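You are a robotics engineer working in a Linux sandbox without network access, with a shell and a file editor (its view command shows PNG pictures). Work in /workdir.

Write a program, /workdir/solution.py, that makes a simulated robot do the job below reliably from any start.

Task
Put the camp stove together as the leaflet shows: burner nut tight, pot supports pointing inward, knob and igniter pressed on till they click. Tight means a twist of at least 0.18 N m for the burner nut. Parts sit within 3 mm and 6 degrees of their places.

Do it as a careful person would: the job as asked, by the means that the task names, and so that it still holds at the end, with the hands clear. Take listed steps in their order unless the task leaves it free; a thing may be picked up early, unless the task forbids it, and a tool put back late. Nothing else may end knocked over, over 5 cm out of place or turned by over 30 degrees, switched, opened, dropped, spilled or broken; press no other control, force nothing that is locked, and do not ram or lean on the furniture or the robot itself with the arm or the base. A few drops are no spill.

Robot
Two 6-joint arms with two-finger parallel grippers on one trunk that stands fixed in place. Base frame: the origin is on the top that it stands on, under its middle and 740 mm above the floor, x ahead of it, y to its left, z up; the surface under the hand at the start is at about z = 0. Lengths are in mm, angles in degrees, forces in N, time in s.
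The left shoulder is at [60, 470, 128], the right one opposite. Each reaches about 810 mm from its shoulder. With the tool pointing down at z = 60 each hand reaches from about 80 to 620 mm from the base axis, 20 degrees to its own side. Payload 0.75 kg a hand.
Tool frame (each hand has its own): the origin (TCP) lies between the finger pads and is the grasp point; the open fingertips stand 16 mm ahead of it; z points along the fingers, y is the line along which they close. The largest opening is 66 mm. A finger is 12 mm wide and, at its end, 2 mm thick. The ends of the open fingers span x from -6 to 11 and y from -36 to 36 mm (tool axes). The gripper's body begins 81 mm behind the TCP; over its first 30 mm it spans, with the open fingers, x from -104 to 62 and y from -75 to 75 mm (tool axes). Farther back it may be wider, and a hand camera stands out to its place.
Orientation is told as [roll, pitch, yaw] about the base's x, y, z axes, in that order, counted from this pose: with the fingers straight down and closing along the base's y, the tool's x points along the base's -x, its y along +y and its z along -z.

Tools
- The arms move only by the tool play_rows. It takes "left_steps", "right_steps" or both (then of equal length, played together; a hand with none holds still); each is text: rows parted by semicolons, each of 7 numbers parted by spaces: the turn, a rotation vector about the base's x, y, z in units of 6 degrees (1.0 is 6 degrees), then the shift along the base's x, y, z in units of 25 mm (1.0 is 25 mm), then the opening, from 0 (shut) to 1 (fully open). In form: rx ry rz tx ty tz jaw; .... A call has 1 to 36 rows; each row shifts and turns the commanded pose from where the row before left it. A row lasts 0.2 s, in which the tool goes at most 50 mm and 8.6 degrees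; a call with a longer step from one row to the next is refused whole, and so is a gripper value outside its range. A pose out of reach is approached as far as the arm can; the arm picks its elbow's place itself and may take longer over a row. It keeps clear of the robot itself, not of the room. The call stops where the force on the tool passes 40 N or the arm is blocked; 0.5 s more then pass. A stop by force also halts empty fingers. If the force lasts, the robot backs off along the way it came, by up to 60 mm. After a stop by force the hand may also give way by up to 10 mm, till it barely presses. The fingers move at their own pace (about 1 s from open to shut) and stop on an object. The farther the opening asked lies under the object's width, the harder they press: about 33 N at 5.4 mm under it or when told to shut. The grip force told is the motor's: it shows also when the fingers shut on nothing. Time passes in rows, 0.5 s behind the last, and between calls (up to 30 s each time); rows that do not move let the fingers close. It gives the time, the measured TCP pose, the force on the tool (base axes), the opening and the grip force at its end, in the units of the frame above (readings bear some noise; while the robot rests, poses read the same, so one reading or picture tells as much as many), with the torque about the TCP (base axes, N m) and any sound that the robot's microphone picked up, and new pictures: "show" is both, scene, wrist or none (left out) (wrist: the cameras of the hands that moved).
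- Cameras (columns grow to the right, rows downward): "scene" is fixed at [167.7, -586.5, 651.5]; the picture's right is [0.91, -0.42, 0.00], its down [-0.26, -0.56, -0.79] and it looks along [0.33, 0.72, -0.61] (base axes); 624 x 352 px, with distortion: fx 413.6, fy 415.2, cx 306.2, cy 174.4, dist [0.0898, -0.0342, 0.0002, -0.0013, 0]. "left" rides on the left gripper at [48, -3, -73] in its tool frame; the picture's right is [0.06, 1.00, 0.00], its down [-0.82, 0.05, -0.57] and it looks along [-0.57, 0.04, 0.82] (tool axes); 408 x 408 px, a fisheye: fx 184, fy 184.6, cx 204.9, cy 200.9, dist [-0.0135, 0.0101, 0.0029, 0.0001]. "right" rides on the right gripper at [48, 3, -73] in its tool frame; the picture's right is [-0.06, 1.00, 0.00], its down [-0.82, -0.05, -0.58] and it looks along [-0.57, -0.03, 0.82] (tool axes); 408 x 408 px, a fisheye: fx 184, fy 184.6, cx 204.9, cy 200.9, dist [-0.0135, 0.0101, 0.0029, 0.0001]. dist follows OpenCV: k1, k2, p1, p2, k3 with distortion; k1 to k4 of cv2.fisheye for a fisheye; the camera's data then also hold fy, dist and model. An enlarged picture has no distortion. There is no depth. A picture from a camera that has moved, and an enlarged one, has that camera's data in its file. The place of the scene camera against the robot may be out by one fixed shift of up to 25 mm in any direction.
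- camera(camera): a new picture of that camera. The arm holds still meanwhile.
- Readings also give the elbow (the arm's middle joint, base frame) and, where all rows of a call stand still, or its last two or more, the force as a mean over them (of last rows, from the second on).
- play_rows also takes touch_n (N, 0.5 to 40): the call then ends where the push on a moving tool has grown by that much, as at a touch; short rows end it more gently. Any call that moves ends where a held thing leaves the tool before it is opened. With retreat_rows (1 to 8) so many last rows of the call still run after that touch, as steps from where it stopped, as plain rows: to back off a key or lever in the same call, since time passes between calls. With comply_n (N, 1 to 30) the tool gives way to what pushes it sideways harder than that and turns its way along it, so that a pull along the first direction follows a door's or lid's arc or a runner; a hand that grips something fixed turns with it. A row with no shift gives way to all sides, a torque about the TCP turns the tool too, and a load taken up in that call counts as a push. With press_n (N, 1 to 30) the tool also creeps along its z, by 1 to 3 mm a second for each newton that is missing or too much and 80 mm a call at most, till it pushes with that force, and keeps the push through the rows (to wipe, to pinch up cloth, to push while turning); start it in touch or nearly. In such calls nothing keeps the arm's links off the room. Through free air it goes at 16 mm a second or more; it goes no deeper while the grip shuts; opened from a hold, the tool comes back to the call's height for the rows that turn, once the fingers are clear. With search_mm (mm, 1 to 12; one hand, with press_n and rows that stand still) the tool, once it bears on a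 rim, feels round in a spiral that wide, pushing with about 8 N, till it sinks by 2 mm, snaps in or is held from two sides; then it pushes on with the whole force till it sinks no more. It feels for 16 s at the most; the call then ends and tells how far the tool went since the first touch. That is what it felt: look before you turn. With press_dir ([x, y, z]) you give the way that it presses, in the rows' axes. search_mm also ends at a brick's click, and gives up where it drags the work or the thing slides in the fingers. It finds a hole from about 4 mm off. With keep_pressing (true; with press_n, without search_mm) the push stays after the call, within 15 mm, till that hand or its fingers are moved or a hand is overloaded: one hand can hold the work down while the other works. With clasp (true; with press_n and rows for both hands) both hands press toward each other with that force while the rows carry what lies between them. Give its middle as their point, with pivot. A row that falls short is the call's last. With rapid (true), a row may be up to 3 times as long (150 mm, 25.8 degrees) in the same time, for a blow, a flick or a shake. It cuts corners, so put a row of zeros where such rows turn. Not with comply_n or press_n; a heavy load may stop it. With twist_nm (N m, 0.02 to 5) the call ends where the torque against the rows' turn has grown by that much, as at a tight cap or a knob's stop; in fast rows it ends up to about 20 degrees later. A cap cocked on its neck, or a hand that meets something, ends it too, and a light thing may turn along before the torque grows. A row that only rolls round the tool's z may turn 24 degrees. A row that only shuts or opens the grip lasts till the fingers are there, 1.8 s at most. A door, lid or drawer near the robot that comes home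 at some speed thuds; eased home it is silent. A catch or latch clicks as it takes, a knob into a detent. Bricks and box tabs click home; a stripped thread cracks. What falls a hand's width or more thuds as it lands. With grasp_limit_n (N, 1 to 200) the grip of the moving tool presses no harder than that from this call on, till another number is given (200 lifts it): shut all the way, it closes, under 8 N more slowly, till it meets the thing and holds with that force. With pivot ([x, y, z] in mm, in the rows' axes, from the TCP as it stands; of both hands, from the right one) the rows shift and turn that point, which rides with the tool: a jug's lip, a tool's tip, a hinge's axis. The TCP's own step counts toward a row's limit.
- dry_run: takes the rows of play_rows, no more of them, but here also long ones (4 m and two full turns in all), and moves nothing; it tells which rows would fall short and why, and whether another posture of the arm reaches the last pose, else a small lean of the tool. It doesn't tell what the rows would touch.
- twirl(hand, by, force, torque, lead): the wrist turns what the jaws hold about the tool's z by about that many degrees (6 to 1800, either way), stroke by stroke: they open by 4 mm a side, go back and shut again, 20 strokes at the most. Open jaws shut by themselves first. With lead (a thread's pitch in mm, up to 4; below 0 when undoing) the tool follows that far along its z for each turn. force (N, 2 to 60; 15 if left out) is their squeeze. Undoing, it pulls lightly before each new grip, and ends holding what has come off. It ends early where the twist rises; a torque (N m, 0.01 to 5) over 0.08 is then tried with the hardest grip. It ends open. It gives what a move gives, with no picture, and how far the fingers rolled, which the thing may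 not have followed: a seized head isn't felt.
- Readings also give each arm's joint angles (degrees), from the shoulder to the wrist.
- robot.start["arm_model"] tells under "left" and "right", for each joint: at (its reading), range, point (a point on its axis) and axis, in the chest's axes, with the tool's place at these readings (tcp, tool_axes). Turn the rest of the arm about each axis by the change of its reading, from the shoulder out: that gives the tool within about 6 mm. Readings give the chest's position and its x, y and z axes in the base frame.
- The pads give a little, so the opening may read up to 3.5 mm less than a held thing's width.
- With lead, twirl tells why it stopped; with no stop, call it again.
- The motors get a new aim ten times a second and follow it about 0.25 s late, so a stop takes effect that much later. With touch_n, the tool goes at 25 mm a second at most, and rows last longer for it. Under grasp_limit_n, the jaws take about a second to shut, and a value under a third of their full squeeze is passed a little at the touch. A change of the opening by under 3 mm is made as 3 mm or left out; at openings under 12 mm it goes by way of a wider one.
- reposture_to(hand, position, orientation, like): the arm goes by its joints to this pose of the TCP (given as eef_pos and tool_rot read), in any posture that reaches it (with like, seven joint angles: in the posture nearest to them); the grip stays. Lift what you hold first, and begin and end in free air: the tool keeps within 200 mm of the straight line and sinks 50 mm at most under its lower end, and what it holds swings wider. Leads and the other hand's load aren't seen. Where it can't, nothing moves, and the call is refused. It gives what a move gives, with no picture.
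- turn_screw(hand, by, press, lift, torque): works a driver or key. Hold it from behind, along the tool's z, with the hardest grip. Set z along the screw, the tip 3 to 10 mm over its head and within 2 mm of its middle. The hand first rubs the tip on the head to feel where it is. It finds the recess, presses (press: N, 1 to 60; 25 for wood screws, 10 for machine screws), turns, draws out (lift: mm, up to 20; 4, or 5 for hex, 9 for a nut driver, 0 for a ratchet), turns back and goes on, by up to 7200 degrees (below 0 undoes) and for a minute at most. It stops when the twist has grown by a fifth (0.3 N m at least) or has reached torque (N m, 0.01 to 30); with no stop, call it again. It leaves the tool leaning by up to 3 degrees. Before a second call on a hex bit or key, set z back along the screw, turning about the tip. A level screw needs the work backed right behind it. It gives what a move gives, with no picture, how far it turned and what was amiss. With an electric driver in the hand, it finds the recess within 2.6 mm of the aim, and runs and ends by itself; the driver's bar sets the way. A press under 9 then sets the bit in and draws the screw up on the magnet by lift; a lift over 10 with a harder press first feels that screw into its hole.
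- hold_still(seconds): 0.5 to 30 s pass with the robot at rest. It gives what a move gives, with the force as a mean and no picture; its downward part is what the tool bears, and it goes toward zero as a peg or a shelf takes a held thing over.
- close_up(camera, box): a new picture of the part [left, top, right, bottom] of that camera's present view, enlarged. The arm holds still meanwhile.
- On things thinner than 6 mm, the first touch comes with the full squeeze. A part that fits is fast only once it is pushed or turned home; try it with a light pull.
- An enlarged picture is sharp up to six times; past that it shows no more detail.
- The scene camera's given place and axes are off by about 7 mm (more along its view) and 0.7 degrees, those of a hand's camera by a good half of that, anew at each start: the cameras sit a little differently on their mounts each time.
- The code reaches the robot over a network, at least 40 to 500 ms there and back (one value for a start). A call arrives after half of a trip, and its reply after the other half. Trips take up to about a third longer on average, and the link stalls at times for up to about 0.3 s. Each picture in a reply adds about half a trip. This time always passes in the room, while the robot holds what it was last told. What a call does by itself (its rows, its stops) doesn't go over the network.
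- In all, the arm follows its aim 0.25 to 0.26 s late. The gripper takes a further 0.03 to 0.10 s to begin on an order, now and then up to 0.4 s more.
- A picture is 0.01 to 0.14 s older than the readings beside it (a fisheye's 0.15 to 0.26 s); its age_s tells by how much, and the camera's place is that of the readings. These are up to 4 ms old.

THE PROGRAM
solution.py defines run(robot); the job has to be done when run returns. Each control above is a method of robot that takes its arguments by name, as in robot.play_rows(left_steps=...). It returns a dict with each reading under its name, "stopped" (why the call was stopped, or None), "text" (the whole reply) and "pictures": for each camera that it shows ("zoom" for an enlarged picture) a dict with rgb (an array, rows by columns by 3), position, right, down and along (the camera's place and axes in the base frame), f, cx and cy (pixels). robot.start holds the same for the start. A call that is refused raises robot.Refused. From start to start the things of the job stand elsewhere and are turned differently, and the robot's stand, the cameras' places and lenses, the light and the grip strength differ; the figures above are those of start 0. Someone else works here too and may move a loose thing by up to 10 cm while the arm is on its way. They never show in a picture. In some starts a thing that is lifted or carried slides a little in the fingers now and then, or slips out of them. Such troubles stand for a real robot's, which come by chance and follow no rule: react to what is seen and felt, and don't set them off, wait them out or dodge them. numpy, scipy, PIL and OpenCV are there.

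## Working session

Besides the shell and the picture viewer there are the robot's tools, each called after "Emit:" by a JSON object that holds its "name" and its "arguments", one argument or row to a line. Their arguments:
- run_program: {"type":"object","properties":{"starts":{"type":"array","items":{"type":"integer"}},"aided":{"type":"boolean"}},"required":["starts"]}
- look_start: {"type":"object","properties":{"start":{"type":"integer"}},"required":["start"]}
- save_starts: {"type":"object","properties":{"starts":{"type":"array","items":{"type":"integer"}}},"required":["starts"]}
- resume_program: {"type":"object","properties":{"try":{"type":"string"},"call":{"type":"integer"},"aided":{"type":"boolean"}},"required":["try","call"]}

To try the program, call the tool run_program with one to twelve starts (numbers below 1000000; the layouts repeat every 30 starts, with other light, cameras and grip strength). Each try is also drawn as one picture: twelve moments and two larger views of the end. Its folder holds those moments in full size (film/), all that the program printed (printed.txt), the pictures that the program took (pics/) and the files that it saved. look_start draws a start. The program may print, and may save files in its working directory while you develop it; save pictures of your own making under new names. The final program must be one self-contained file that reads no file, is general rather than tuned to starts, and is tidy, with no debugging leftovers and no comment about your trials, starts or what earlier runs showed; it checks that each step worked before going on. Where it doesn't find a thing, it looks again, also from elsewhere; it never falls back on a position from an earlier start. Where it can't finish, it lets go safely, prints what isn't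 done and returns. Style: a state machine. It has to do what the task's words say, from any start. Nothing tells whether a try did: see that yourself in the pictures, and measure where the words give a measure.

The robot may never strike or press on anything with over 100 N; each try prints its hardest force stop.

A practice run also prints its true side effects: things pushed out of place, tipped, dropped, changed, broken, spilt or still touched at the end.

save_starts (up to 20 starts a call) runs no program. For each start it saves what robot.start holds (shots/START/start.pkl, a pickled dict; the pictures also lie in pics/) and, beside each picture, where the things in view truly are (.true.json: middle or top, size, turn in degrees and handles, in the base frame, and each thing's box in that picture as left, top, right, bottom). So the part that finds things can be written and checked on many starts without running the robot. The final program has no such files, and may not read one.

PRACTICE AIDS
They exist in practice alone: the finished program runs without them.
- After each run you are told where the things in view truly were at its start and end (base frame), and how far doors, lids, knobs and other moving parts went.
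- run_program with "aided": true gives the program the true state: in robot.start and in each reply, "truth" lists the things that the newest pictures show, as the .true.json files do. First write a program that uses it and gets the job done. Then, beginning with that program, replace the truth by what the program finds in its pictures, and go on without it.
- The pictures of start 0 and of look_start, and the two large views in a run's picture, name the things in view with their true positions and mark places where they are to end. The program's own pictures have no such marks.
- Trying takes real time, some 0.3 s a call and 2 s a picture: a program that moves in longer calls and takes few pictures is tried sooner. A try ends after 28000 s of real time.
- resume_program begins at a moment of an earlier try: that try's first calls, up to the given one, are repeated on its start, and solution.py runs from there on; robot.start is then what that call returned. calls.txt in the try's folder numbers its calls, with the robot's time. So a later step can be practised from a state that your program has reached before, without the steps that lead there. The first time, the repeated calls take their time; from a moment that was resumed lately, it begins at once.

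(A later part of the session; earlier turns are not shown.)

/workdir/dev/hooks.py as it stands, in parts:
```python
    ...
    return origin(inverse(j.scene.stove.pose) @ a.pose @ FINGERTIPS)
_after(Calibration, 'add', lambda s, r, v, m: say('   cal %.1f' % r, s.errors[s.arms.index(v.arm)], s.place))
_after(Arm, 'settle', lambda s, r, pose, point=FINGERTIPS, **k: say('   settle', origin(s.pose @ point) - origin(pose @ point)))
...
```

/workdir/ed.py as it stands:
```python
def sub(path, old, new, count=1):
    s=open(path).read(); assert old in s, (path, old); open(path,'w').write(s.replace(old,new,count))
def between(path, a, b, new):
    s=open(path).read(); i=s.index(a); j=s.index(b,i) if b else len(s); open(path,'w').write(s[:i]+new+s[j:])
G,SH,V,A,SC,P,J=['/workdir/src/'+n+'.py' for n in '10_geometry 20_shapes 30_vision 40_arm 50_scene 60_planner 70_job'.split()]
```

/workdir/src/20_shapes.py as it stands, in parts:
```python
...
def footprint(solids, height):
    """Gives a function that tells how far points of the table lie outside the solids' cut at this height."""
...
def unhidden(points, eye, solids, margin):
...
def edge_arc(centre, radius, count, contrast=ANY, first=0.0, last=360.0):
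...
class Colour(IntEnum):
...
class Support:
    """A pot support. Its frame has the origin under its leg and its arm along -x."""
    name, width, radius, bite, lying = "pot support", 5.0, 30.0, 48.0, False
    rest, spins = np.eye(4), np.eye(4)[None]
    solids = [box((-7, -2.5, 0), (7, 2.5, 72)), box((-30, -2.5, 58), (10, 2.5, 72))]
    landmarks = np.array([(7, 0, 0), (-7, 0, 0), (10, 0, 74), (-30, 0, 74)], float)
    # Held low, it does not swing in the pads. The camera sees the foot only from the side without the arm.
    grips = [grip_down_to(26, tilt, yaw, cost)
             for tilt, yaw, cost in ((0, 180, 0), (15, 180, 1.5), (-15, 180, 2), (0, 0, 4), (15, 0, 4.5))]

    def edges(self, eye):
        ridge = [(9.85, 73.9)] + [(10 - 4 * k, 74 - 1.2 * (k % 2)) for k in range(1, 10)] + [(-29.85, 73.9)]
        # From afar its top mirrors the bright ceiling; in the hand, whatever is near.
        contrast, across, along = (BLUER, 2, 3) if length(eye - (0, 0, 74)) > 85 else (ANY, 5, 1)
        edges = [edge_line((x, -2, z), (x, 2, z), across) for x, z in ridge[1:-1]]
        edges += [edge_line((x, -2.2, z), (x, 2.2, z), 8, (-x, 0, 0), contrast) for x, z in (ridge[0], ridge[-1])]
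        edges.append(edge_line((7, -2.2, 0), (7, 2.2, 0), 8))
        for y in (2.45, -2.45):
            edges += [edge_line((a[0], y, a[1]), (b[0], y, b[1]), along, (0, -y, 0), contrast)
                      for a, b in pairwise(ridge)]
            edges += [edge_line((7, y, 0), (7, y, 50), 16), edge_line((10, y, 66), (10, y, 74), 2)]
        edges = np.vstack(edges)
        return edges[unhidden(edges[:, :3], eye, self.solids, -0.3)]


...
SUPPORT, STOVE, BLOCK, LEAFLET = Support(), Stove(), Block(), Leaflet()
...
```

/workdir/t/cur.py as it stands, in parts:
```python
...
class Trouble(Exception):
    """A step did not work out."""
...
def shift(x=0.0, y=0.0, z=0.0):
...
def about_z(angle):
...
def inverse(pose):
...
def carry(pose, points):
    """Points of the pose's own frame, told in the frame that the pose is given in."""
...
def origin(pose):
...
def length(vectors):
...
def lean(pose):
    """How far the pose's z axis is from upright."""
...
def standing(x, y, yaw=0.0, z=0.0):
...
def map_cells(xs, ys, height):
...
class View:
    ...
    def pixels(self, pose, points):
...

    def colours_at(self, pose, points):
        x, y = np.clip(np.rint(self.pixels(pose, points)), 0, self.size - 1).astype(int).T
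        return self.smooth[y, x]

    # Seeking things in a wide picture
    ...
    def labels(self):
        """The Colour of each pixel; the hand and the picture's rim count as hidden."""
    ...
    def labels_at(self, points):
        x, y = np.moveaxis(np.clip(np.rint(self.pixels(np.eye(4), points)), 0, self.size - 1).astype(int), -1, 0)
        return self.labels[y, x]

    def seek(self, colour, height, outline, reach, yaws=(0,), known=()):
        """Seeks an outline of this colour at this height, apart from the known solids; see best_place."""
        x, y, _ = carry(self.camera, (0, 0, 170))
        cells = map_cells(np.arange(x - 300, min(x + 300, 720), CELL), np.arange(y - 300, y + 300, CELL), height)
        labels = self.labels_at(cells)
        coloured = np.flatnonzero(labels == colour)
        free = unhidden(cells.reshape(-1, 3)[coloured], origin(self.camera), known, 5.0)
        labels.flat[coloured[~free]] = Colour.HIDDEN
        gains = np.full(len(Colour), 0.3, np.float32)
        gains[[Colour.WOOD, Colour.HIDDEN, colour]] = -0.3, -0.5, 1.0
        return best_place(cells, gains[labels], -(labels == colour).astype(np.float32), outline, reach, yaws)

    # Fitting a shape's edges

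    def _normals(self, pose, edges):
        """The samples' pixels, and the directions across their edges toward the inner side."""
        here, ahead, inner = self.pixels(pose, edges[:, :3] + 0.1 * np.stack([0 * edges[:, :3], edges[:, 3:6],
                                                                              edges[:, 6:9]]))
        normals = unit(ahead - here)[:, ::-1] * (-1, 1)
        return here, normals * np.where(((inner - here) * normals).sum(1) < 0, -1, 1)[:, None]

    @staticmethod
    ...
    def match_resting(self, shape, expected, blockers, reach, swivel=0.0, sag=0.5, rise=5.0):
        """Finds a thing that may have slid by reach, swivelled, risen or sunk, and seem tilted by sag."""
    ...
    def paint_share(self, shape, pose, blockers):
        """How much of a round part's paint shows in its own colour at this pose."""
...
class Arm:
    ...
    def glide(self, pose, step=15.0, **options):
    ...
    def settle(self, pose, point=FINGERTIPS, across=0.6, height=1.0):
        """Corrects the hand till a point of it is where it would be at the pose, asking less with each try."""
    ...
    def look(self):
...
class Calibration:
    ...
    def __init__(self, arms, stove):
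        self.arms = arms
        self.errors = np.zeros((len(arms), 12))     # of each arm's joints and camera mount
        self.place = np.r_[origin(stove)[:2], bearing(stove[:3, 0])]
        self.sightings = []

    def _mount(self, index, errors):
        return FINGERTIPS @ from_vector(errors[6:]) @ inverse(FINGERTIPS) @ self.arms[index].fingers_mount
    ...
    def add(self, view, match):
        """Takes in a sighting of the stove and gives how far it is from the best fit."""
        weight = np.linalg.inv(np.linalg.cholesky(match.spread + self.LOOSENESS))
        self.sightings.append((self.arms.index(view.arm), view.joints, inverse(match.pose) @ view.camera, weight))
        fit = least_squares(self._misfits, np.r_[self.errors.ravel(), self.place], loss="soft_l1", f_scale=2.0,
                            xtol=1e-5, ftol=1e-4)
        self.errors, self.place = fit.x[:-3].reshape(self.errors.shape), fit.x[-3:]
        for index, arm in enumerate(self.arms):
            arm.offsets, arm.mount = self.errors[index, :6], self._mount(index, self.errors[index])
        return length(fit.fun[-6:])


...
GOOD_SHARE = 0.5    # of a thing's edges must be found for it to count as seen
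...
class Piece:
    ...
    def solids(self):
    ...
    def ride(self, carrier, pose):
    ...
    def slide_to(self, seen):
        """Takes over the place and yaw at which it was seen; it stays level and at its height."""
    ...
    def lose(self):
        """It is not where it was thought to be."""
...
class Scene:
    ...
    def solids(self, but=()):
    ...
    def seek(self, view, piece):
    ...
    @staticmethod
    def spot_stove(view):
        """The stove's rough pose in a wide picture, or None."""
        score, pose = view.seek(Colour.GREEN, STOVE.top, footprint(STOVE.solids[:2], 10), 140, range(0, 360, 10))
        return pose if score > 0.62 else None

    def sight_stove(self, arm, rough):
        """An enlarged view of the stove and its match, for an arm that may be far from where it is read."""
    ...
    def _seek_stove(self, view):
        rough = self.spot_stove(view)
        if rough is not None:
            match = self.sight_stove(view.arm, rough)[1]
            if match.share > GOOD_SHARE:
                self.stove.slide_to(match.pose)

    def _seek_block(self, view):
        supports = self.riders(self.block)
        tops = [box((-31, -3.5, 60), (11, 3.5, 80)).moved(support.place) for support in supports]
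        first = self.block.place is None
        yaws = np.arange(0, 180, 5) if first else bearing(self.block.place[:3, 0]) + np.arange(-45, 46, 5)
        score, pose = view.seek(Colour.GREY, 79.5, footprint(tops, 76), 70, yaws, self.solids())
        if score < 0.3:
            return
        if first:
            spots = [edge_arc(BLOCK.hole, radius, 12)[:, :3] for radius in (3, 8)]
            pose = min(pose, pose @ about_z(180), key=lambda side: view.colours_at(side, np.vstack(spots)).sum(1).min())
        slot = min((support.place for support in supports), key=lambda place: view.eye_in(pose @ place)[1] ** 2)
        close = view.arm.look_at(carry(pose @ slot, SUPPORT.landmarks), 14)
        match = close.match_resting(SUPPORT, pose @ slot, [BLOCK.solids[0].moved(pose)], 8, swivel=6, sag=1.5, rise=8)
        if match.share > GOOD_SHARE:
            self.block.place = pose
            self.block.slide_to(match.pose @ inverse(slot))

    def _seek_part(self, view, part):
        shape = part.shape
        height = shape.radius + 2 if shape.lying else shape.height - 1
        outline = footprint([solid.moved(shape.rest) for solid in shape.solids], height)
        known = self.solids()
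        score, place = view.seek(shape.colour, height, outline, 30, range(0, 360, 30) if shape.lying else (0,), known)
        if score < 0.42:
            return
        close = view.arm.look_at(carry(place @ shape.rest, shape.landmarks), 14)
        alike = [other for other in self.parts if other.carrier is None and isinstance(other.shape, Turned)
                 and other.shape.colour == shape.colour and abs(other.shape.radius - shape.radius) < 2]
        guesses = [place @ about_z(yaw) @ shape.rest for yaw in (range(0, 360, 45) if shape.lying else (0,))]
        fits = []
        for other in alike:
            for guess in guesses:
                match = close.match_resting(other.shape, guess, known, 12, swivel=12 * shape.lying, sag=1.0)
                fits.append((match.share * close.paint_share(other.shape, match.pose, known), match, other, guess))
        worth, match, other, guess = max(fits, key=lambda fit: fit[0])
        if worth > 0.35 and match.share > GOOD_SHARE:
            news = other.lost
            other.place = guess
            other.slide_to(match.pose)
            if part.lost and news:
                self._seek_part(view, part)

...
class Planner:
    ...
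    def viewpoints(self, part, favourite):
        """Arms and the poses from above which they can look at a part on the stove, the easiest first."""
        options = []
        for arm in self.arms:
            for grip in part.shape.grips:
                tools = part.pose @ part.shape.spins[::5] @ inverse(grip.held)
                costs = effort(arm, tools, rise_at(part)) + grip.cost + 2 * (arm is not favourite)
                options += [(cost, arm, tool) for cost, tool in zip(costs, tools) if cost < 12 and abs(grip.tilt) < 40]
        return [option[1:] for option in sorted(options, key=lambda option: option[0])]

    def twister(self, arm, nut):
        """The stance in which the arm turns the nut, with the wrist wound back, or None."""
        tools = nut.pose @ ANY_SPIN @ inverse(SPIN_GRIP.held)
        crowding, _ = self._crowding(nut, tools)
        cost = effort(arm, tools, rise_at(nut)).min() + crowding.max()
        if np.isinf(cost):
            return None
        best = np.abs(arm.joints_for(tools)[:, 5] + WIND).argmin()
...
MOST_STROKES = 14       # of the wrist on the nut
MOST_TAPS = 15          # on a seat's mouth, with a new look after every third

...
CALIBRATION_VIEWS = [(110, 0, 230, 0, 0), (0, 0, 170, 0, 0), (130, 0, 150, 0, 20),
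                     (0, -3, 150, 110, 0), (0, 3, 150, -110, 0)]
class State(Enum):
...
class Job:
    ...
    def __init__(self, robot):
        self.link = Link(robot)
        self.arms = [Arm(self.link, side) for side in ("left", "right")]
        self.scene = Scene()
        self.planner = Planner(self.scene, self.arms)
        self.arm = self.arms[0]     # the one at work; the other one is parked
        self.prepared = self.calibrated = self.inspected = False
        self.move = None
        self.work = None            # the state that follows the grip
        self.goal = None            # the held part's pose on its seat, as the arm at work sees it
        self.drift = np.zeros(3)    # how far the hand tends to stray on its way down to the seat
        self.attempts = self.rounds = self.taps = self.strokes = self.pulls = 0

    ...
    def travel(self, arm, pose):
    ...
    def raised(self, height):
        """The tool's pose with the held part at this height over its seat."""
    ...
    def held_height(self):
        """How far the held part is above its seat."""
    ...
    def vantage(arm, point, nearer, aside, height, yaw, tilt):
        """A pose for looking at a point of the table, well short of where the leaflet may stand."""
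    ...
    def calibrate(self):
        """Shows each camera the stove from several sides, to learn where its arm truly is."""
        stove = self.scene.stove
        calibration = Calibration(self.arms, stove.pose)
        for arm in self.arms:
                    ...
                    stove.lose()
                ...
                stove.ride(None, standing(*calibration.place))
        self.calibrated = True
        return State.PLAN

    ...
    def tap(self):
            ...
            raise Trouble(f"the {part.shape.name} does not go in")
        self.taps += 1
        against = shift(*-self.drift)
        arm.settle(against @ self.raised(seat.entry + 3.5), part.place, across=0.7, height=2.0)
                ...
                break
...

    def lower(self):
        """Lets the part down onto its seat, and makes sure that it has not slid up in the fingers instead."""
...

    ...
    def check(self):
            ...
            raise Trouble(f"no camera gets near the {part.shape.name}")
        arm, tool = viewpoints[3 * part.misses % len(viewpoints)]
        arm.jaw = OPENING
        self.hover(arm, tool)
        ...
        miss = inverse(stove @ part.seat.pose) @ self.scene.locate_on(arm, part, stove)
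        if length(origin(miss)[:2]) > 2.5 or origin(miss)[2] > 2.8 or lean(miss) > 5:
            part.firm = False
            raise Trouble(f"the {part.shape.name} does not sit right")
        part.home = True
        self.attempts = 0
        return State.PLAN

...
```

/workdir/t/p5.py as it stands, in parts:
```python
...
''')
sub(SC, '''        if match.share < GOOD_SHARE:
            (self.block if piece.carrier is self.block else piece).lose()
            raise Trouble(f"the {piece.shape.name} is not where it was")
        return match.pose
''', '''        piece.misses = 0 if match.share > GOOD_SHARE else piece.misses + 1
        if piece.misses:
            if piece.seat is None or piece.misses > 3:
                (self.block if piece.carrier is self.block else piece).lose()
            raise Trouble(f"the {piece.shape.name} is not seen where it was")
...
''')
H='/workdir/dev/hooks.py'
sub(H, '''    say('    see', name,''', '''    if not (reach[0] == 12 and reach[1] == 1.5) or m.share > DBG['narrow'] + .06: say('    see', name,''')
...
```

```bash
cd /workdir && cat > t/e1.py <<'E'
from ed import *
# mask all that lies along the line of sight
sub(V,'''        free = unhidden(cells.reshape(-1, 3)[coloured], origin(self.camera), known, 5.0)
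''','''        eye, points = origin(self.camera), cells.reshape(-1, 3)[coloured]
        free = unhidden(eye + (points - eye) * eye[2] / (eye[2] - height), eye, known, 5.0)
''')
sub(V,'''    # Fitting a shape's edges
''','''    def hole_in_wood(self, pose, place):
        """How much darker than the wood all round it the darkest spot near this place is."""
        centres = place + map_cells(np.arange(-12, 13, 2), np.arange(-12, 13, 2), 0.0).reshape(-1, 3)
        rings = centres[:, None] + edge_arc((0, 0, 0), 14, 12)[:, :3]
        wooden = (self.labels_at(carry(pose, rings)) == Colour.WOOD).mean(1) > 0.7
        return (wooden * (self.colours_at(pose, rings).mean(-1).min(1) - self.colours_at(pose, centres).mean(-1))).max()

    # Fitting a shape's edges
''')
sub(V,'''    def colours_at(self, pose, points):
        x, y = np.clip(np.rint(self.pixels(pose, points)), 0, self.size - 1).astype(int).T
        return self.smooth[y, x]
''','''    def _indices(self, pose, points):
        x, y = np.moveaxis(np.clip(np.rint(self.pixels(pose, points)), 0, self.size - 1).astype(int), -1, 0)
        return y, x

    def colours_at(self, pose, points):
        return self.smooth[self._indices(pose, points)]
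''')
sub(V,'''        x, y = np.moveaxis(np.clip(np.rint(self.pixels(np.eye(4), points)), 0, self.size - 1).astype(int), -1, 0)
        return self.labels[y, x]
''','''        return self.labels[self._indices(np.eye(4), points)]
''')
sub(SC,'''            spots = [edge_arc(BLOCK.hole, radius, 12)[:, :3] for radius in (3, 8)]
            pose = min(pose, pose @ about_z(180), key=lambda side: view.colours_at(side, np.vstack(spots)).sum(1).min())
''','''            # The supports look the same from both sides; the block's long end has a hole.
            pose = max(pose, pose @ about_z(180), key=lambda side: view.hole_in_wood(side, BLOCK.hole))
''')
sub(SC,'''        if match.share > GOOD_SHARE:
            self.block.place = pose
            self.block.slide_to(match.pose @ inverse(slot))
''','''        if match.share < GOOD_SHARE:
            return
        if first and view.hole_in_wood(pose, BLOCK.hole) < 0.25 and self.block.misses < 3:
            self.block.misses += 1
        else:
            self.block.place = pose
            self.block.slide_to(match.pose @ inverse(slot))
''')
sub(SC,'''        fits = []
        for other in alike:
            for guess in guesses:
                match = close.match_resting(other.shape, guess, known, 12, swivel=12 * shape.lying, sag=1.0)
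                fits.append((match.share * close.paint_share(other.shape, match.pose, known), match, other, guess))
''','''        blockers, fits = self.solids(but=alike), []
        for other in alike:
            for guess in guesses:
                match = close.match_resting(other.shape, guess, blockers, 12, swivel=12 * shape.lying, sag=1.0)
                fits.append((match.share * close.paint_share(other.shape, match.pose, blockers), match, other, guess))
''')
sub(SC,'''        known = self.solids()
        score, place = view.seek(shape.colour, height, outline, 30, range(0, 360, 30) if shape.lying else (0,), known)
''','''        yaws = range(0, 360, 30) if shape.lying else (0,)
        score, place = view.seek(shape.colour, height, outline, 30, yaws, self.solids())
''')
sub(SC,'''    def spot_stove(view):
        """The stove's rough pose in a wide picture, or None."""
        score, pose = view.seek(Colour.GREEN, STOVE.top, footprint(STOVE.solids[:2], 10), 140, range(0, 360, 10))
''','''    def spot_stove(view, yaws=range(0, 360, 10)):
        """The stove's rough pose in a wide picture, or None."""
        score, pose = view.seek(Colour.GREEN, STOVE.top, footprint(STOVE.solids[:2], 10), 140, yaws)
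''')
between(J,'''        for arm in self.arms:
            for index, numbers in enumerate(CALIBRATION_VIEWS):''','''        self.calibrated = True''','''        for arm in self.arms:
            sightings = 0
            for numbers in CALIBRATION_VIEWS:
                self.travel(arm, self.vantage(arm, origin(stove.pose), *numbers))
                spotted = None if sightings else self.scene.spot_stove(arm.look(), calibration.place[2:])
                view, match = self.scene.sight_stove(arm, stove.pose if spotted is None else spotted)
                if match.share > GOOD_SHARE:
                    sightings += 1
                    calibration.add(view, match)
                stove.ride(None, standing(*calibration.place))
            if sightings < len(CALIBRATION_VIEWS) - 1 or calibration.misfit > 8:
                stove.lose()
                raise Trouble("the stove is not where it was")
''')
sub(A,'''        self.sightings = []
''','''        self.sightings = []
        self.misfit = 0.0                           # of the sighting that fits worst
''')
sub(A,'''"""Takes in a sighting of the stove and gives how far it is from the best fit."""''','''"""Takes in a sighting of the stove."""''')
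sub(A,'''        return length(fit.fun[-6:])
''','''        self.misfit = length(fit.fun[self.errors.size:].reshape(-1, 6)).max()
''')
sub('/workdir/dev/hooks.py',"'   cal %.1f' % r","'   cal %.1f' % s.misfit")
between(J,'''        self.taps += 1
        against''','''    def lower(self)''','''        # Later taps spread out, mostly along the camera's view, in which it judges worst.
        spread = 0.45 * np.sqrt(max(self.taps - 3, 0)) * about_z(137.5 * self.taps)[:3, 0] * (1.6, 0.5, 0)
        target = self.goal[:3, :3] @ spread
        self.taps += 1
        aside, inside = shift(*target - self.drift), max(seat.entry - 3.5, seat.perch + 1.8)
        arm.settle(aside @ self.raised(seat.entry + 3.5), part.place, across=0.7, height=2.0)
        height = np.inf
        for depth in (3, 7, 11):
            arm.glide(aside @ self.raised(max(seat.entry - depth, seat.perch - 1)), step=2.5, rest=2, touching=True)
            before, height = height, self.held_height()
            if height < inside:
                return State.LOWER
            if before - height < 0.8 or (height > seat.entry - 1.2 and arm.push > 4.5):
                break
        self.drift = 0.9 * self.drift + (0.35, 0.35, 0) * (origin(part.pose) - origin(self.goal) - target)
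        arm.glide(shift(*target - self.drift) @ self.raised(seat.entry + 4), step=3, rest=2)
        return State.TAP if self.taps % 3 else State.ALIGN

''')
sub(J,"MOST_TAPS = 15 ","MOST_TAPS = 24 ")
sub(J,'''viewpoints[3 * part.misses % len(viewpoints)]
''','''viewpoints[3 * self.checks % len(viewpoints)]
        self.checks += 1
''')
sub(J,'''        if length(origin(miss)[:2]) > 2.5 or origin(miss)[2] > 2.8 or lean(miss) > 5:''','''        if length(carry(miss, (0, 0, part.shape.height))[:2]) > 2.8 or origin(miss)[2] > 2.8 or lean(miss) > 5:''')
sub(J,'''        part.home = True
        self.attempts = 0
''','''        part.home = True
        self.attempts = self.checks = 0
''')
sub(J,"self.attempts = self.rounds = self.taps","self.attempts = self.rounds = self.checks = self.taps")
sub(SH,'''    name, width, radius, bite, lying = "pot support", 5.0, 30.0, 48.0, False''','''    name, width, radius, height, bite, lying = "pot support", 5.0, 30.0, 74.0, 48.0, False''')
E
python3 - < t/e1.py && python3 build.py dev && sed -n 205,229p src/20_shapes.py
```

```text
class Support:
    """A pot support. Its frame has the origin under its leg and its arm along -x."""
    name, width, radius, height, bite, lying = "pot support", 5.0, 30.0, 74.0, 48.0, False
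    rest, spins = np.eye(4), np.eye(4)[None]
    solids = [box((-7, -2.5, 0), (7, 2.5, 72)), box((-30, -2.5, 58), (10, 2.5, 72))]
    landmarks = np.array([(7, 0, 0), (-7, 0, 0), (10, 0, 74), (-30, 0, 74)], float)
    # Held low, it does not swing in the pads. The camera sees the foot only from the side without the arm.
    grips = [grip_down_to(26, tilt, yaw, cost)
             for tilt, yaw, cost in ((0, 180, 0), (15, 180, 1.5), (-15, 180, 2), (0, 0, 4), (15, 0, 4.5))]

    def edges(self, eye):
        ridge = [(9.85, 73.9)] + [(10 - 4 * k, 74 - 1.2 * (k % 2)) for k in range(1, 10)] + [(-29.85, 73.9)]
        # From afar its top mirrors the bright ceiling; in the hand, whatever is near.
        contrast, across, along = (BLUER, 2, 3) if length(eye - (0, 0, 74)) > 85 else (ANY, 5, 1)
        edges = [edge_line((x, -2, z), (x, 2, z), across) for x, z in ridge[1:-1]]
        edges += [edge_line((x, -2.2, z), (x, 2.2, z), 8, (-x, 0, 0), contrast) for x, z in (ridge[0], ridge[-1])]
        edges.append(edge_line((7, -2.2, 0), (7, 2.2, 0), 8))
        for y in (2.45, -2.45):
            edges += [edge_line((a[0], y, a[1]), (b[0], y, b[1]), along, (0, -y, 0), contrast)
                      for a, b in pairwise(ridge)]
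            edges += [edge_line((7, y, 0), (7, y, 50), 16), edge_line((10, y, 66), (10, y, 74), 2)]
        edges = np.vstack(edges)
        return edges[unhidden(edges[:, :3], eye, self.solids, -0.3)]
```

Emit:
{"name": "run_program", "arguments": {
  "starts": [33,31,35,37],
  "aided": true
}}

```text
start 33: the program ran to its end; ended at 1094 s after 655 calls; force stops 0; side effects: none; picture: runs/021_start33/film.png
truly, at the start (base frame, mm): camp stove base middle [209.0, 90.0, 43.0], turned 94.0 degrees; brass air collar middle [280.0, 333.0, 9.0], turned -36.0 degrees; wind guard middle [404.0, 417.0, 7.0], turned 68.0 degrees; copper burner head middle [403.0, 141.0, 12.0], turned -111.0 degrees; flame disc middle [251.0, 433.0, 5.0], turned 56.0 degrees; pot support middle [232.0, -125.0, 43.0], turned 93.0 degrees; pot support middle [235.0, -193.0, 43.0], turned -87.0 degrees; pot support middle [297.0, -122.0, 43.0], turned 93.0 degrees; pot support middle [300.0, -190.0, 43.0], turned -87.0 degrees; burner nut middle [288.0, 222.0, 6.0], turned 60.0 degrees; red gas knob middle [374.0, 230.0, 10.0], turned -91.0 degrees; push igniter middle [61.0, -229.0, 10.0], turned 74.0 degrees; slotted wooden block middle [298.0, -156.0, 10.0], turned -87.0 degrees; leaflet middle [571.0, 70.0, 133.0], turned -93.0 degrees
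truly, at the end (base frame, mm): camp stove base middle [198.0, 50.0, 43.0], turned 110.0 degrees; brass air collar middle [176.0, 42.0, 31.0], turned -85.0 degrees; wind guard middle [176.0, 41.0, 46.0], turned 8.0 degrees; copper burner head middle [176.0, 41.0, 54.0], turned -143.0 degrees; flame disc middle [176.0, 42.0, 70.0], turned -5.0 degrees; pot support middle [197.0, 86.0, 61.0], turned 65.0 degrees; pot support middle [155.0, -3.0, 61.0], turned -115.0 degrees; pot support middle [131.0, 62.0, 61.0], turned 155.0 degrees; pot support middle [220.0, 21.0, 61.0], turned -25.0 degrees; burner nut middle [176.0, 42.0, 81.0], turned 20.0 degrees; red gas knob middle [264.0, 104.0, 31.0], turned -70.0 degrees; push igniter middle [284.0, 49.0, 24.0], turned -18.0 degrees; slotted wooden block middle [296.0, -158.0, 10.0], turned -88.0 degrees; spare gas cartridge middle [600.0, -420.0, 51.0], turned -69.0 degrees
[96] drag: the stove base is not seen where it was
[188] plan: no hand can bring the flame disc home
[655] The stove is put together.
cpu 89 s, 655 calls

start 31: the program ran to its end; ended at 1045 s after 585 calls; force stops 0; side effects: none; picture: runs/021_start31/film.png
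truly, at the start (base frame, mm): camp stove base middle [371.0, -90.0, 43.0], turned 98.0 degrees; brass air collar middle [421.0, 230.0, 9.0], turned -23.0 degrees; wind guard middle [367.0, 101.0, 7.0], turned -114.0 degrees; copper burner head middle [578.0, -150.0, 12.0], turned -117.0 degrees; flame disc middle [468.0, 142.0, 5.0], turned 157.0 degrees; pot support middle [368.0, -285.0, 43.0], turned 86.0 degrees; pot support middle [364.0, -353.0, 43.0], turned -94.0 degrees; pot support middle [433.0, -289.0, 43.0], turned 86.0 degrees; pot support middle [429.0, -357.0, 43.0], turned -94.0 degrees; burner nut middle [487.0, 81.0, 6.0], turned -171.0 degrees; red gas knob middle [568.0, 158.0, 10.0], turned -53.0 degrees; push igniter middle [274.0, -286.0, 10.0], turned -55.0 degrees; slotted wooden block middle [431.0, -323.0, 10.0], turned -94.0 degrees
truly, at the end (base frame, mm): camp stove base middle [193.0, -42.0, 43.0], turned 94.0 degrees; brass air collar middle [171.0, -44.0, 31.0], turned -68.0 degrees; wind guard middle [171.0, -44.0, 46.0], turned -144.0 degrees; copper burner head middle [171.0, -44.0, 54.0], turned -67.0 degrees; flame disc middle [170.0, -44.0, 70.0], turned 110.0 degrees; pot support middle [202.0, -7.0, 61.0], turned 50.0 degrees; pot support middle [138.0, -81.0, 61.0], turned -131.0 degrees; pot support middle [133.0, -12.0, 61.0], turned 139.0 degrees; pot support middle [208.0, -75.0, 61.0], turned -41.0 degrees; burner nut middle [170.0, -44.0, 81.0], turned 155.0 degrees; red gas knob middle [272.0, -8.0, 31.0], turned -164.0 degrees; push igniter middle [276.0, -66.0, 24.0], turned -29.0 degrees; slotted wooden block middle [430.0, -323.0, 10.0], turned -94.0 degrees
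[585] The stove is put together.
cpu 104 s, 585 calls

start 35: the program ran to its end; ended at 1412 s after 696 calls; force stops 0; side effects: none; picture: runs/021_start35/film.png
truly, at the start (base frame, mm): camp stove base middle [407.0, -100.0, 43.0], turned -90.0 degrees; brass air collar middle [364.0, -234.0, 9.0], turned 141.0 degrees; wind guard middle [418.0, 197.0, 7.0], turned -142.0 degrees; copper burner head middle [389.0, 105.0, 12.0], turned 18.0 degrees; flame disc middle [251.0, 12.0, 5.0], turned 44.0 degrees; pot support middle [400.0, -319.0, 43.0], turned 93.0 degrees; pot support middle [404.0, -387.0, 43.0], turned -87.0 degrees; pot support middle [465.0, -316.0, 43.0], turned 93.0 degrees; pot support middle [469.0, -384.0, 43.0], turned -87.0 degrees; burner nut middle [441.0, 28.0, 6.0], turned -142.0 degrees; red gas knob middle [552.0, -2.0, 10.0], turned 76.0 degrees; push igniter middle [434.0, -230.0, 10.0], turned 102.0 degrees; slotted wooden block middle [467.0, -350.0, 10.0], turned -87.0 degrees; leaflet middle [699.0, -135.0, 133.0], turned -88.0 degrees
truly, at the end (base frame, mm): camp stove base middle [300.0, -98.0, 43.0], turned -73.0 degrees; wind guard middle [323.0, -92.0, 46.0], turned -167.0 degrees; copper burner head middle [323.0, -92.0, 54.0], turned 6.0 degrees; flame disc middle [322.0, -92.0, 70.0], turned -40.0 degrees; pot support middle [345.0, -49.0, 61.0], turned 62.0 degrees; pot support middle [299.0, -135.0, 61.0], turned -118.0 degrees; pot support middle [366.0, -115.0, 61.0], turned -28.0 degrees; pot support middle [279.0, -69.0, 61.0], turned 152.0 degrees; burner nut middle [322.0, -92.0, 81.0], turned -117.0 degrees; red gas knob middle [231.0, -149.0, 31.0], turned 61.0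 degrees; push igniter middle [214.0, -93.0, 24.0], turned 90.0 degrees; slotted wooden block middle [464.0, -351.0, 10.0], turned -87.0 degrees
[101] drag: the stove base is not seen where it was
[111] grip: the stove base is not seen where it was
[128] drag: the stove base is not seen where it was
[150] drag: the stove base is not seen where it was
[291] lift: the left arm was held up (stopped in row 5 (left hand): the held thing left the tool; the commanded pose is now the measured one)
[696] The stove is put together.
cpu 132 s, 696 calls

start 37: the program ran to its end; ended at 541 s after 298 calls; force stops 0; side effects: none; picture: runs/021_start37/film.png
truly, at the start (base frame, mm): camp stove base middle [306.0, -94.0, 43.0], turned -94.0 degrees; brass air collar middle [309.0, 49.0, 9.0], turned 26.0 degrees; wind guard middle [333.0, 138.0, 7.0], turned 26.0 degrees; copper burner head middle [135.0, -133.0, 12.0], turned 136.0 degrees; flame disc middle [230.0, 88.0, 5.0], turned 89.0 degrees; pot support middle [242.0, -294.0, 43.0], turned 69.0 degrees; pot support middle [218.0, -358.0, 43.0], turned -111.0 degrees; pot support middle [303.0, -317.0, 43.0], turned 69.0 degrees; pot support middle [279.0, -381.0, 43.0], turned -111.0 degrees; burner nut middle [469.0, -146.0, 6.0], turned -164.0 degrees; red gas knob middle [383.0, 57.0, 10.0], turned 9.0 degrees; push igniter middle [478.0, -58.0, 10.0], turned -37.0 degrees; slotted wooden block middle [291.0, -349.0, 10.0], turned -111.0 degrees
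truly, at the end (base frame, mm): camp stove base middle [305.0, -97.0, 43.0], turned -95.0 degrees; brass air collar middle [328.0, -99.0, 31.0], turned 20.0 degrees; wind guard middle [328.0, -98.0, 77.0], turned 21.0 degrees; copper burner head middle [135.0, -133.0, 12.0], turned 136.0 degrees; flame disc middle [230.0, 88.0, 5.0], turned 89.0 degrees; pot support middle [242.0, -294.0, 43.0], turned 69.0 degrees; pot support middle [218.0, -358.0, 43.0], turned -111.0 degrees; pot support middle [303.0, -317.0, 43.0], turned 69.0 degrees; pot support middle [279.0, -381.0, 43.0], turned -111.0 degrees; burner nut middle [469.0, -146.0, 6.0], turned -164.0 degrees; red gas knob middle [383.0, 57.0, 10.0], turned 9.0 degrees; push igniter middle [478.0, -58.0, 10.0], turned -37.0 degrees; slotted wooden block middle [291.0, -349.0, 10.0], turned -111.0 degrees
[133] check: the wind guard is not seen where it was
[139] check: the wind guard is not seen where it was
[145] check: the wind guard is not seen where it was
[151] check: the wind guard is not seen where it was
[298] Not done: wind guard, burner head, flame disc, burner nut, pot support, pot support, pot support, pot support, igniter, gas knob.
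cpu 53 s, 298 calls
```

```bash
cd /workdir; cut -c1-150 runs/021_start37/say.txt | awk -F'[][ ]' '($2>=108 && $2<=158)' | grep -v "seek.* 0.[23]"
```

```text
[108 217s]     see wind guard 0.56 76 at [339.8 137.2 123.6] off [-0.2 -0.2  0.  -0.4  0.1  0.2]
[108 217s] APPROACH
[109 217s]       truth wind guard [328.0, -95.0, 134.0] 21.0 1
[110 222s]     see stove base 0.95 203 at [334.2 -98.5  -0.2] off [-0.1 -0.   0.1 -0.4 -0.3 -0.2]
[111 222s]     see wind guard 0.61 84 at [332.9 -98.1 127.1] off [ 0. -0. -0.  0.  0. -0.]
[112 222s]       truth wind guard [329.0, -96.0, 103.0] 21.0 0
[112 226s] ALIGN
[113 226s]     see stove base 0.93 179 at [334.2 -98.3  -0. ] off [-0.  -0.   0.  -0.2 -0.  -0. ]
[114 226s]     see wind guard 0.62 85 at [334.3 -98.6  95.6] off [ 0.  0. -0. -0.  0.  0.]
[114 226s] TAP
[115 226s]       truth wind guard [328.0, -94.0, 95.0] 22.0 0
[116 230s]       truth wind guard [330.0, -97.0, 95.0] 21.0 0
[118 233s]       truth wind guard [328.0, -94.0, 95.0] 22.0 0
[119 236s]    settle [1.2 0.5 1.1]
[120 236s]       truth wind guard [330.0, -94.0, 91.0] 21.0 0
[120 238s]    touch [-0.1 -0.3 -0.1  1.4 -0.2 43.8] F [-1.5 -2.   9.2] tw 0.027 w 56.0
[121 238s]       truth wind guard [329.0, -96.0, 94.0] 21.0 0
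[121 240s] TAP
[121 240s]    settle [-0.3 -0.2 -1.7]
[122 242s]    touch [-0.1 -0.6  0.   0.8  0.1 44.8] F [1.  1.4 2.3] tw 0.006 w 56.0
[123 242s]       truth wind guard [330.0, -95.0, 88.0] 22.0 0
[123 244s]    touch [-0.1 -0.5  0.   0.6 -0.  41.4] F [0.9 0.8 2.9] tw 0.005 w 56.0
[123 244s] LOWER
[124 244s]       truth wind guard [330.0, -94.0, 77.0] 20.0 23
[124 247s]    touch [-0.1 -2.6  0.2  8.1  0.5 19.7] F [-4.3 -6.9 20.5] tw -0.021 w 55.8
[125 247s]       truth camp stove base [305.0, -97.0, 43.0] -95.0 0
[125 247s]       truth brass air collar [328.0, -98.0, 31.0] 21.0 0
[125 247s]       truth wind guard [329.0, -97.0, 77.0] 20.0 23
[125 250s]    press 3 [-0.4 -0.8  0.2  4.5 -0.5 19.7] F [6.8 8.6 2.6] tw -0.034 w 55.8
[126 252s]    press 8 [-0.5 -0.5  0.4  3.5 -0.8 19.4] F [ 8.8 13.4  8.2] tw -0.033 w 55.8
[127 252s]     see wind guard 0.15 19 at [337.4 -93.4  62.5] off [ 0.3 -0.5  0.   2.   0.5  3.3]
[127 252s]     see wind guard 0.32 33 at [ 333.7 -100.6   72.3] off [-0.2 17.8 -0.  -5.9 -0.6 13.1]
[130 259s] CHECK
[132 262s]     see stove base 0.96 252 at [ 332.9 -103.    -0.2] off [-0.  -0.1 -1.3  4.7 -0.9 -0.2]
[133 262s]     see wind guard 0.12 19 at [ 334.6 -100.6   49.9] off [-0.4 -0.9 -0.  -2.5  1.5 10. ]
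[133 262s] !!! check: the wind guard is not seen where it was
[133 262s] RECOVER
[136 267s] CHECK
[138 272s]     see stove base 0.90 236 at [ 332.5 -102.9    0.2] off [-0.1  0.1 -0.  -0.  -0.4  0.2]
[139 272s]     see wind guard 0.18 30 at [ 335.1 -101.5   51.8] off [-0.7 -0.9  0.  -1.8  2.4 11.6]
[139 272s] !!! check: the wind guard is not seen where it was
[139 272s] RECOVER
[142 277s] CHECK
[144 280s]     see stove base 0.94 200 at [ 332.8 -102.8    0.3] off [-0.   0.   0.1 -0.1  0.4  0.3]
[145 280s]     see wind guard 0.08 13 at [ 335.3 -103.8   46.6] off [-0.2 -1.4  0.   0.7  2.5  6.3]
[145 280s] !!! check: the wind guard is not seen where it was
[145 280s] RECOVER
[148 286s] CHECK
[150 289s]     see stove base 0.85 221 at [ 333.  -102.6    0.3] off [-0.   0.1 -0.  -0.2  0.1  0.3]
[151 289s]     see wind guard 0.12 18 at [ 335.  -103.8   50.3] off [-1.2 -3.4  0.   1.   2.1 10.1]
[151 289s] !!! check: the wind guard is not seen where it was
[151 289s] RECOVER
[154 294s] SURVEY
```

```bash
cd /workdir && cut -c1-150 runs/021_start35/say.txt | awk -F'[][ ]' '($2>=88 && $2<=152) || ($2>=282 && $2<=310)' | grep -v "seek.* 0.[23]" | grep -v "see igniter 0.[0-4]"
```

```text
[88 183s]     see stove base 0.95 244 at [ 421.7 -100.     1.1] off [ 0.  -0.1  0.  -1.1  1.   1.1]
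[90 187s]     see stove base 0.94 224 at [ 422.  -100.2    1.2] off [ 0.  -0.1 -0.1  0.2  0.3  1.2]
[95 196s]    settle [-0.2  0.6  0.5]
[96 198s]    jaw 0 F [ 8.3  8.2 -0.6] tw -0.048 w 8.6
[96 198s] DRAG
[97 198s]       truth camp stove base [374.0, -103.0, 43.0] -86.0 0
[97 202s]    <play_rows> stopped in row 12 (right hand): the held thing left the tool; the commanded pose is now the measured one stopped in row 12 (r
[97 202s]    touch [ -1.1 -81.3  60.8] F [-0.2  0.2  1.7] tw 0.015 w 0.0
[101 207s]     see stove base 0.07 15 at [338.8 -99.1   4.9] off [ -0.2  -0.1 -28.2   0.9  -2.4   4.9]
[101 207s] !!! drag: the stove base is not seen where it was
[101 207s] RECOVER
[104 213s] SURVEY
[108 220s]     seek GREEN 0.64 [ 388.9 -115.4] -80
[109 220s]     see stove base 0.95 177 at [ 388.6 -102.7   -0.6] off [  0.1  -0.2  -6.  -12.6   1.9  -0.6]
[109 220s]   missing [] leaflet [ 600. -144.    0.]
[109 220s] PLAN DRAG stove base table right t0 [ 391. -100.   76.] q[73. -3. 73. -1.] c0.0 -> right t0 [ 178. -128.   76.] q[110.  -3.  59.  22.] c0.0
[109 220s] GRIP
[110 220s]       truth camp stove base [320.0, -106.0, 43.0] -82.0 0
[111 229s]     see stove base 0.07 16 at [ 406.2 -101.7    6.5] off [-0.  -0.   5.1  0.3 17.7  6.5]
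[111 229s] !!! grip: the stove base is not seen where it was
[111 229s] RECOVER
[114 234s] SURVEY
[116 236s]     seek GREEN 0.81 [ 332.1 -104.5] -80
[117 236s]     see stove base 0.96 213 at [ 333.7 -103.2   -0.7] off [ 0.1 -0.2 -2.5 -1.   1.7 -0.7]
[117 236s]   missing [] leaflet [ 600. -144.    0.]
[117 236s] PLAN DRAG stove base table right t0 [ 336. -101.   76.] q[85. -3. 68.  0.] c0.0 -> right t0 [ 177. -127.   76.] q[110.  -3.  59.  18.] c0.0
[117 236s] GRIP
[119 244s]     see stove base 0.95 245 at [ 334.4 -104.    -0.2] off [ 0.  -0.2 -0.2  0.8  0.6 -0.2]
[121 248s]     see stove base 0.94 225 at [ 334.2 -104.2   -0.1] off [ 0.  -0.2 -0.   0.2 -0.1 -0.1]
[122 251s]    settle [-0.1  0.3  0.9]
[123 253s]    jaw 0 F [0.1 0.7 7.1] tw 0.021 w 8.6
[123 253s] DRAG
[124 253s]       truth camp stove base [288.0, -111.0, 43.0] -78.0 0
[124 257s]    <play_rows> stopped in row 13 (right hand): the held thing left the tool; the commanded pose is now the measured one stopped in row 13 (
[124 257s]    touch [ -3.7 -79.3  56. ] F [2.1 3.6 1.2] tw -0.045 w 0.0
[128 262s]     see stove base 0.05 11 at [ 251.9 -111.9    3.8] off [  0.   -0.  -27.3   0.9  -3.4   3.8]
[128 262s] !!! drag: the stove base is not seen where it was
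[128 262s] RECOVER
[131 268s] SURVEY
[135 275s]     seek GREEN 0.54 [ 246.7 -121.3] 90
[137 278s]     seek GREEN 0.91 [ 300.7 -108.5] -80
[138 278s]     see stove base 0.96 212 at [ 301.3 -106.2    0.1] off [ 0.1 -0.1  1.9 -2.2  1.   0.1]
[138 278s]   missing [] leaflet [ 600. -144.    0.]
[138 278s] PLAN DRAG stove base table right t0 [ 303. -103.   76.] q[91. -3. 66. -1.] c0.0 -> right t0 [357. -67.  76.] q[72. -3. 73. -4.] c0.0
[138 278s] GRIP
[140 286s]     see stove base 0.95 244 at [ 301.3 -107.8   -0.6] off [ 0.  -0.3 -0.2  1.6 -0.3 -0.6]
[142 290s]     see stove base 0.94 226 at [ 301.7 -108.2   -0. ] off [ 0.  -0.2 -0.   0.4  0.3 -0. ]
[144 295s]    settle [-0.8 -0.3 -1.2]
[145 297s]    jaw 0 F [-3.7 -4.9  1.2] tw -0.010 w 8.6
[145 297s] DRAG
[146 297s]       truth camp stove base [302.0, -103.0, 43.0] -76.0 0
[146 300s]    <play_rows> stopped in row 8 (right hand): the held thing left the tool; the commanded pose is now the measured one stopped in row 8 (ri
[146 300s]    touch [-14.2  47.6  59.6] F [3.1 3.3 2. ] tw -0.028 w 0.0
[150 305s]     see stove base 0.07 17 at [347.8 -94.1  -6.7] off [  0.1  -0.  -20.5  10.    0.4  -6.7]
[150 305s] !!! drag: the stove base is not seen where it was
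[150 305s] RECOVER
[284 563s]     see burner nut 0.89 85 at [433.2  26.4  -0.3] off [ 0.2  0.1  0.  -0.2 -0.7 -0.3]
[286 567s]     see burner nut 0.94 90 at [433.3  26.4   0.8] off [0.2 0.1 0.  0.1 0.  0.8]
[288 572s]    settle [ 0.6  0.2 -0.6]
[289 573s]    jaw 0 F [ 1.1 -1.   4.2] tw -0.019 w 25.1
[289 573s] LIFT
[290 573s]       truth burner nut [438.0, 31.0, 21.0] -142.0 1
[291 576s]       truth burner nut [439.0, 31.0, 6.0] -144.0 0
[291 578s]    <play_rows> stopped in row 5 (left hand): the held thing left the tool; the commanded pose is now the measured one stopped in row 5 (lef
[291 578s] !!! lift: the left arm was held up (stopped in row 5 (left hand): the held thing left the tool; the commanded pose is now the measured one)
[291 578s] RECOVER
[295 586s] SURVEY
[297 588s]     seek BRASS 0.98 [428.2  31.8] 0
[298 588s]     see burner nut 0.86 82 at [431.1  29.3  -2. ] off [ 0.1 -0.   0.   2.9 -2.5 -2. ]
[298 588s]   missing [] leaflet [ 600. -144.    0.]
[298 588s] PLAN LIFT burner nut seat right t20 [431.  29.  20.] q[56. -5. 53. -1.] c0.3 -> right t20 [315. -93.  95.] q[ 99.  15.  51. -61.] c0.4
[298 588s] GRIP
[301 599s]     see burner nut 0.91 86 at [432.3  31.8  -0.8] off [-0.1  0.1 -0.   1.2  2.5 -0.8]
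[303 603s]     see burner nut 0.93 89 at [432.8  30.3  -0.2] off [-0.1 -0.   0.   0.5 -1.4 -0.2]
[305 608s]    settle [ 0.1 -0.1 -0.8]
[306 609s]    jaw 0 F [-4.  -4.6  1.4] tw 0.043 w 24.8
[306 609s] LIFT
[307 609s]       truth burner nut [437.0, 31.0, 20.0] -144.0 1
[308 612s]       truth burner nut [437.0, 31.0, 137.0] -145.0 0
[309 615s]     see burner nut 0.96 64 at [430.4  31.9 130.6] off [-0.1 -0.   0.  -0.6  0.1 -0.1]
[309 615s] APPROACH
[310 615s]       truth burner nut [324.0, -92.0, 126.0] -98.0 0
```

```bash
cd /workdir && grep -E "PLAN|!!!|left the" runs/021_start33/say.txt | cut -c1-170; cut -c1-150 runs/021_start33/say.txt | awk -F'[][ ]' '($2>=186 && $2<=200)' | grep -v "seek.* 0.[23]"; python3 taps.py 021_start33 021_start31 021_start35 | awk '{print $1,$3,$4,$5,$6,$7}' | tr '\n' ';' | sed 's/021_start//g'; ls runs/021_start37/pics/*.png | awk 'NR>=57 && NR<=66' | xargs -n1 basename | tr '\n' ' '
```

```text
[83 128s] PLAN DRAG stove base table left t0 [185.  85.  76.] q[100.   2.  65.   2.] c0.0 -> left t0 [176.  17.  76.] q[83.  2. 71. -1.] c0.0
[92 149s]    <play_rows> stopped in row 11 (left hand): the held thing left the tool; the commanded pose is now the measured one stopped in row 11 (left hand): the held t
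[96 154s] !!! drag: the stove base is not seen where it was
[104 166s] PLAN LIFT air collar seat left t10 [278. 333.  22.] q[144.   3.  34.  -4.] c0.0 -> left t10 [175.  45.  44.] q[103.   0.  49.   7.] c0.1
[131 212s] PLAN LIFT wind guard seat left t0 [405. 418.  19.] q[118.   2.  50.   0.] c0.0 -> left t0 [176.  43.  59.] q[91.  2. 65. -5.] c0.0
[159 258s] PLAN LIFT burner head seat left t0 [403. 146.  29.] q[85.  2. 64. -5.] c0.0 -> left t0 [176.  43.  72.] q[90.  2. 67. -5.] c0.0
[188 302s] !!! plan: no hand can bring the flame disc home
[204 324s] PLAN LIFT flame disc seat left t0 [251. 433.  18.] q[149.   2.  44.  -2.] c1.0 -> left t0 [176.  43.  83.] q[89.  2. 69. -5.] c0.0
[232 367s] PLAN LIFT burner nut seat left t0 [288. 220.  18.] q[120.   2.  49.   1.] c0.3 -> left t0 [176.  43.  93.] q[88.  2. 71. -5.] c0.3
[255 402s] PLAN RUN_DOWN burner nut seat right t0 [174.  46. 101.] q[  58.   -2.   86. -151.] c0.0 -> -
[364 601s] PLAN LIFT pot support seat right t0 [ 234. -199.   48.] q[122.  -2.  55. -36.] c0.0 -> right t0 [151.  -9.  66.] q[83. -2. 71. 13.] c0.0
[410 671s] PLAN LIFT pot support seat right t0 [ 299. -198.   48.] q[113.  -2.  58. -44.] c0.0 -> right t0 [226.  18.  66.] q[ 67.  -2.  77. -84.] c0.1
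[441 720s] PLAN LIFT pot support seat right t0 [ 294. -116.   48.] q[ 97.  -2.  63. 144.] c0.3 -> right t0 [123.  66.  66.] q[ 57.  -2.  82. 108.] c0.2
[500 814s] PLAN LIFT pot support seat left t15 [ 229. -115.   50.] q[50. -2. 67. 15.] c0.4 -> left t15 [199.  96.  68.] q[111. -13.  50.  58.] c0.2
[543 888s] PLAN LIFT igniter seat right t-45 [  48. -224.   20.] q[127. -35.  75. 153.] c0.7 -> right t-45 [291.  45.  36.] q[50. 42. 87. 73.] c0.5
[584 968s] PLAN PRESS igniter seat left t0 [280.  50.  41.] q[84.  2. 66. 57.] c0.1 -> -
[605 1007s] PLAN LIFT gas knob seat left t0 [375. 228.  20.] q[106.   2.  54.   1.] c0.0 -> left t0 [265. 103.  41.] q[ 99.   2.  60. -42.] c0.1
[655 1094s] !!! The stove is put together.
[187 302s]     see stove base 0.95 216 at [174.6  46.2   0.4] off [ 0.  -0.1 -0.   0.  -0.   0.4]
[188 302s]     see burner head 0.65 51 at [174.1  46.3  43.6] off [ 0.5  0.9 -0.   0.4  0.4  0.2]
[188 302s] !!! plan: no hand can bring the flame disc home
[188 302s] RECOVER
[191 308s] SURVEY
33 air collar left 10 1;33 wind guard left 0 1;33 burner head left 0 1;33 flame disc left 0 1;33 burner nut left 0 1;33 pot support right 0 5;33 pot support right 0 2;33 pot support right 0 7;33 pot support left 15 3;33 igniter right -45 4 (-1.4,0.3|13.7);33 gas knob left 0 1;31 air collar left 10 1;31 wind guard left 0 1;31 burner head right 20 1;31 flame disc left 0 1;31 burner nut left 10 1;31 pot support right 0 1;31 pot support right 0 2;31 pot support right 0 1;31 pot support right 0 1;31 igniter right -45 1 *(-0.2,-0.2|12.5);31 gas knob left 10 1;35 air collar right 0 1;35 wind guard left 20 1;35 burner head left 20 1;35 flame disc right 0 1;35 burner nut left 20 0;35 burner nut right 20 1;35 pot support right 0 5;35 pot support right 0 3;35 pot support right 0 3;35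 pot support right 0 1;35 igniter right -45 4 (-0.1,-0.2|12.7);35 gas knob right 30 2;134_zoom.png 136_zoom.png 137_zoom.png 140_zoom.png 141_zoom.png 156_zoom.png 161_zoom.png 162_zoom.png 168_zoom.png 169_zoom.png 
```

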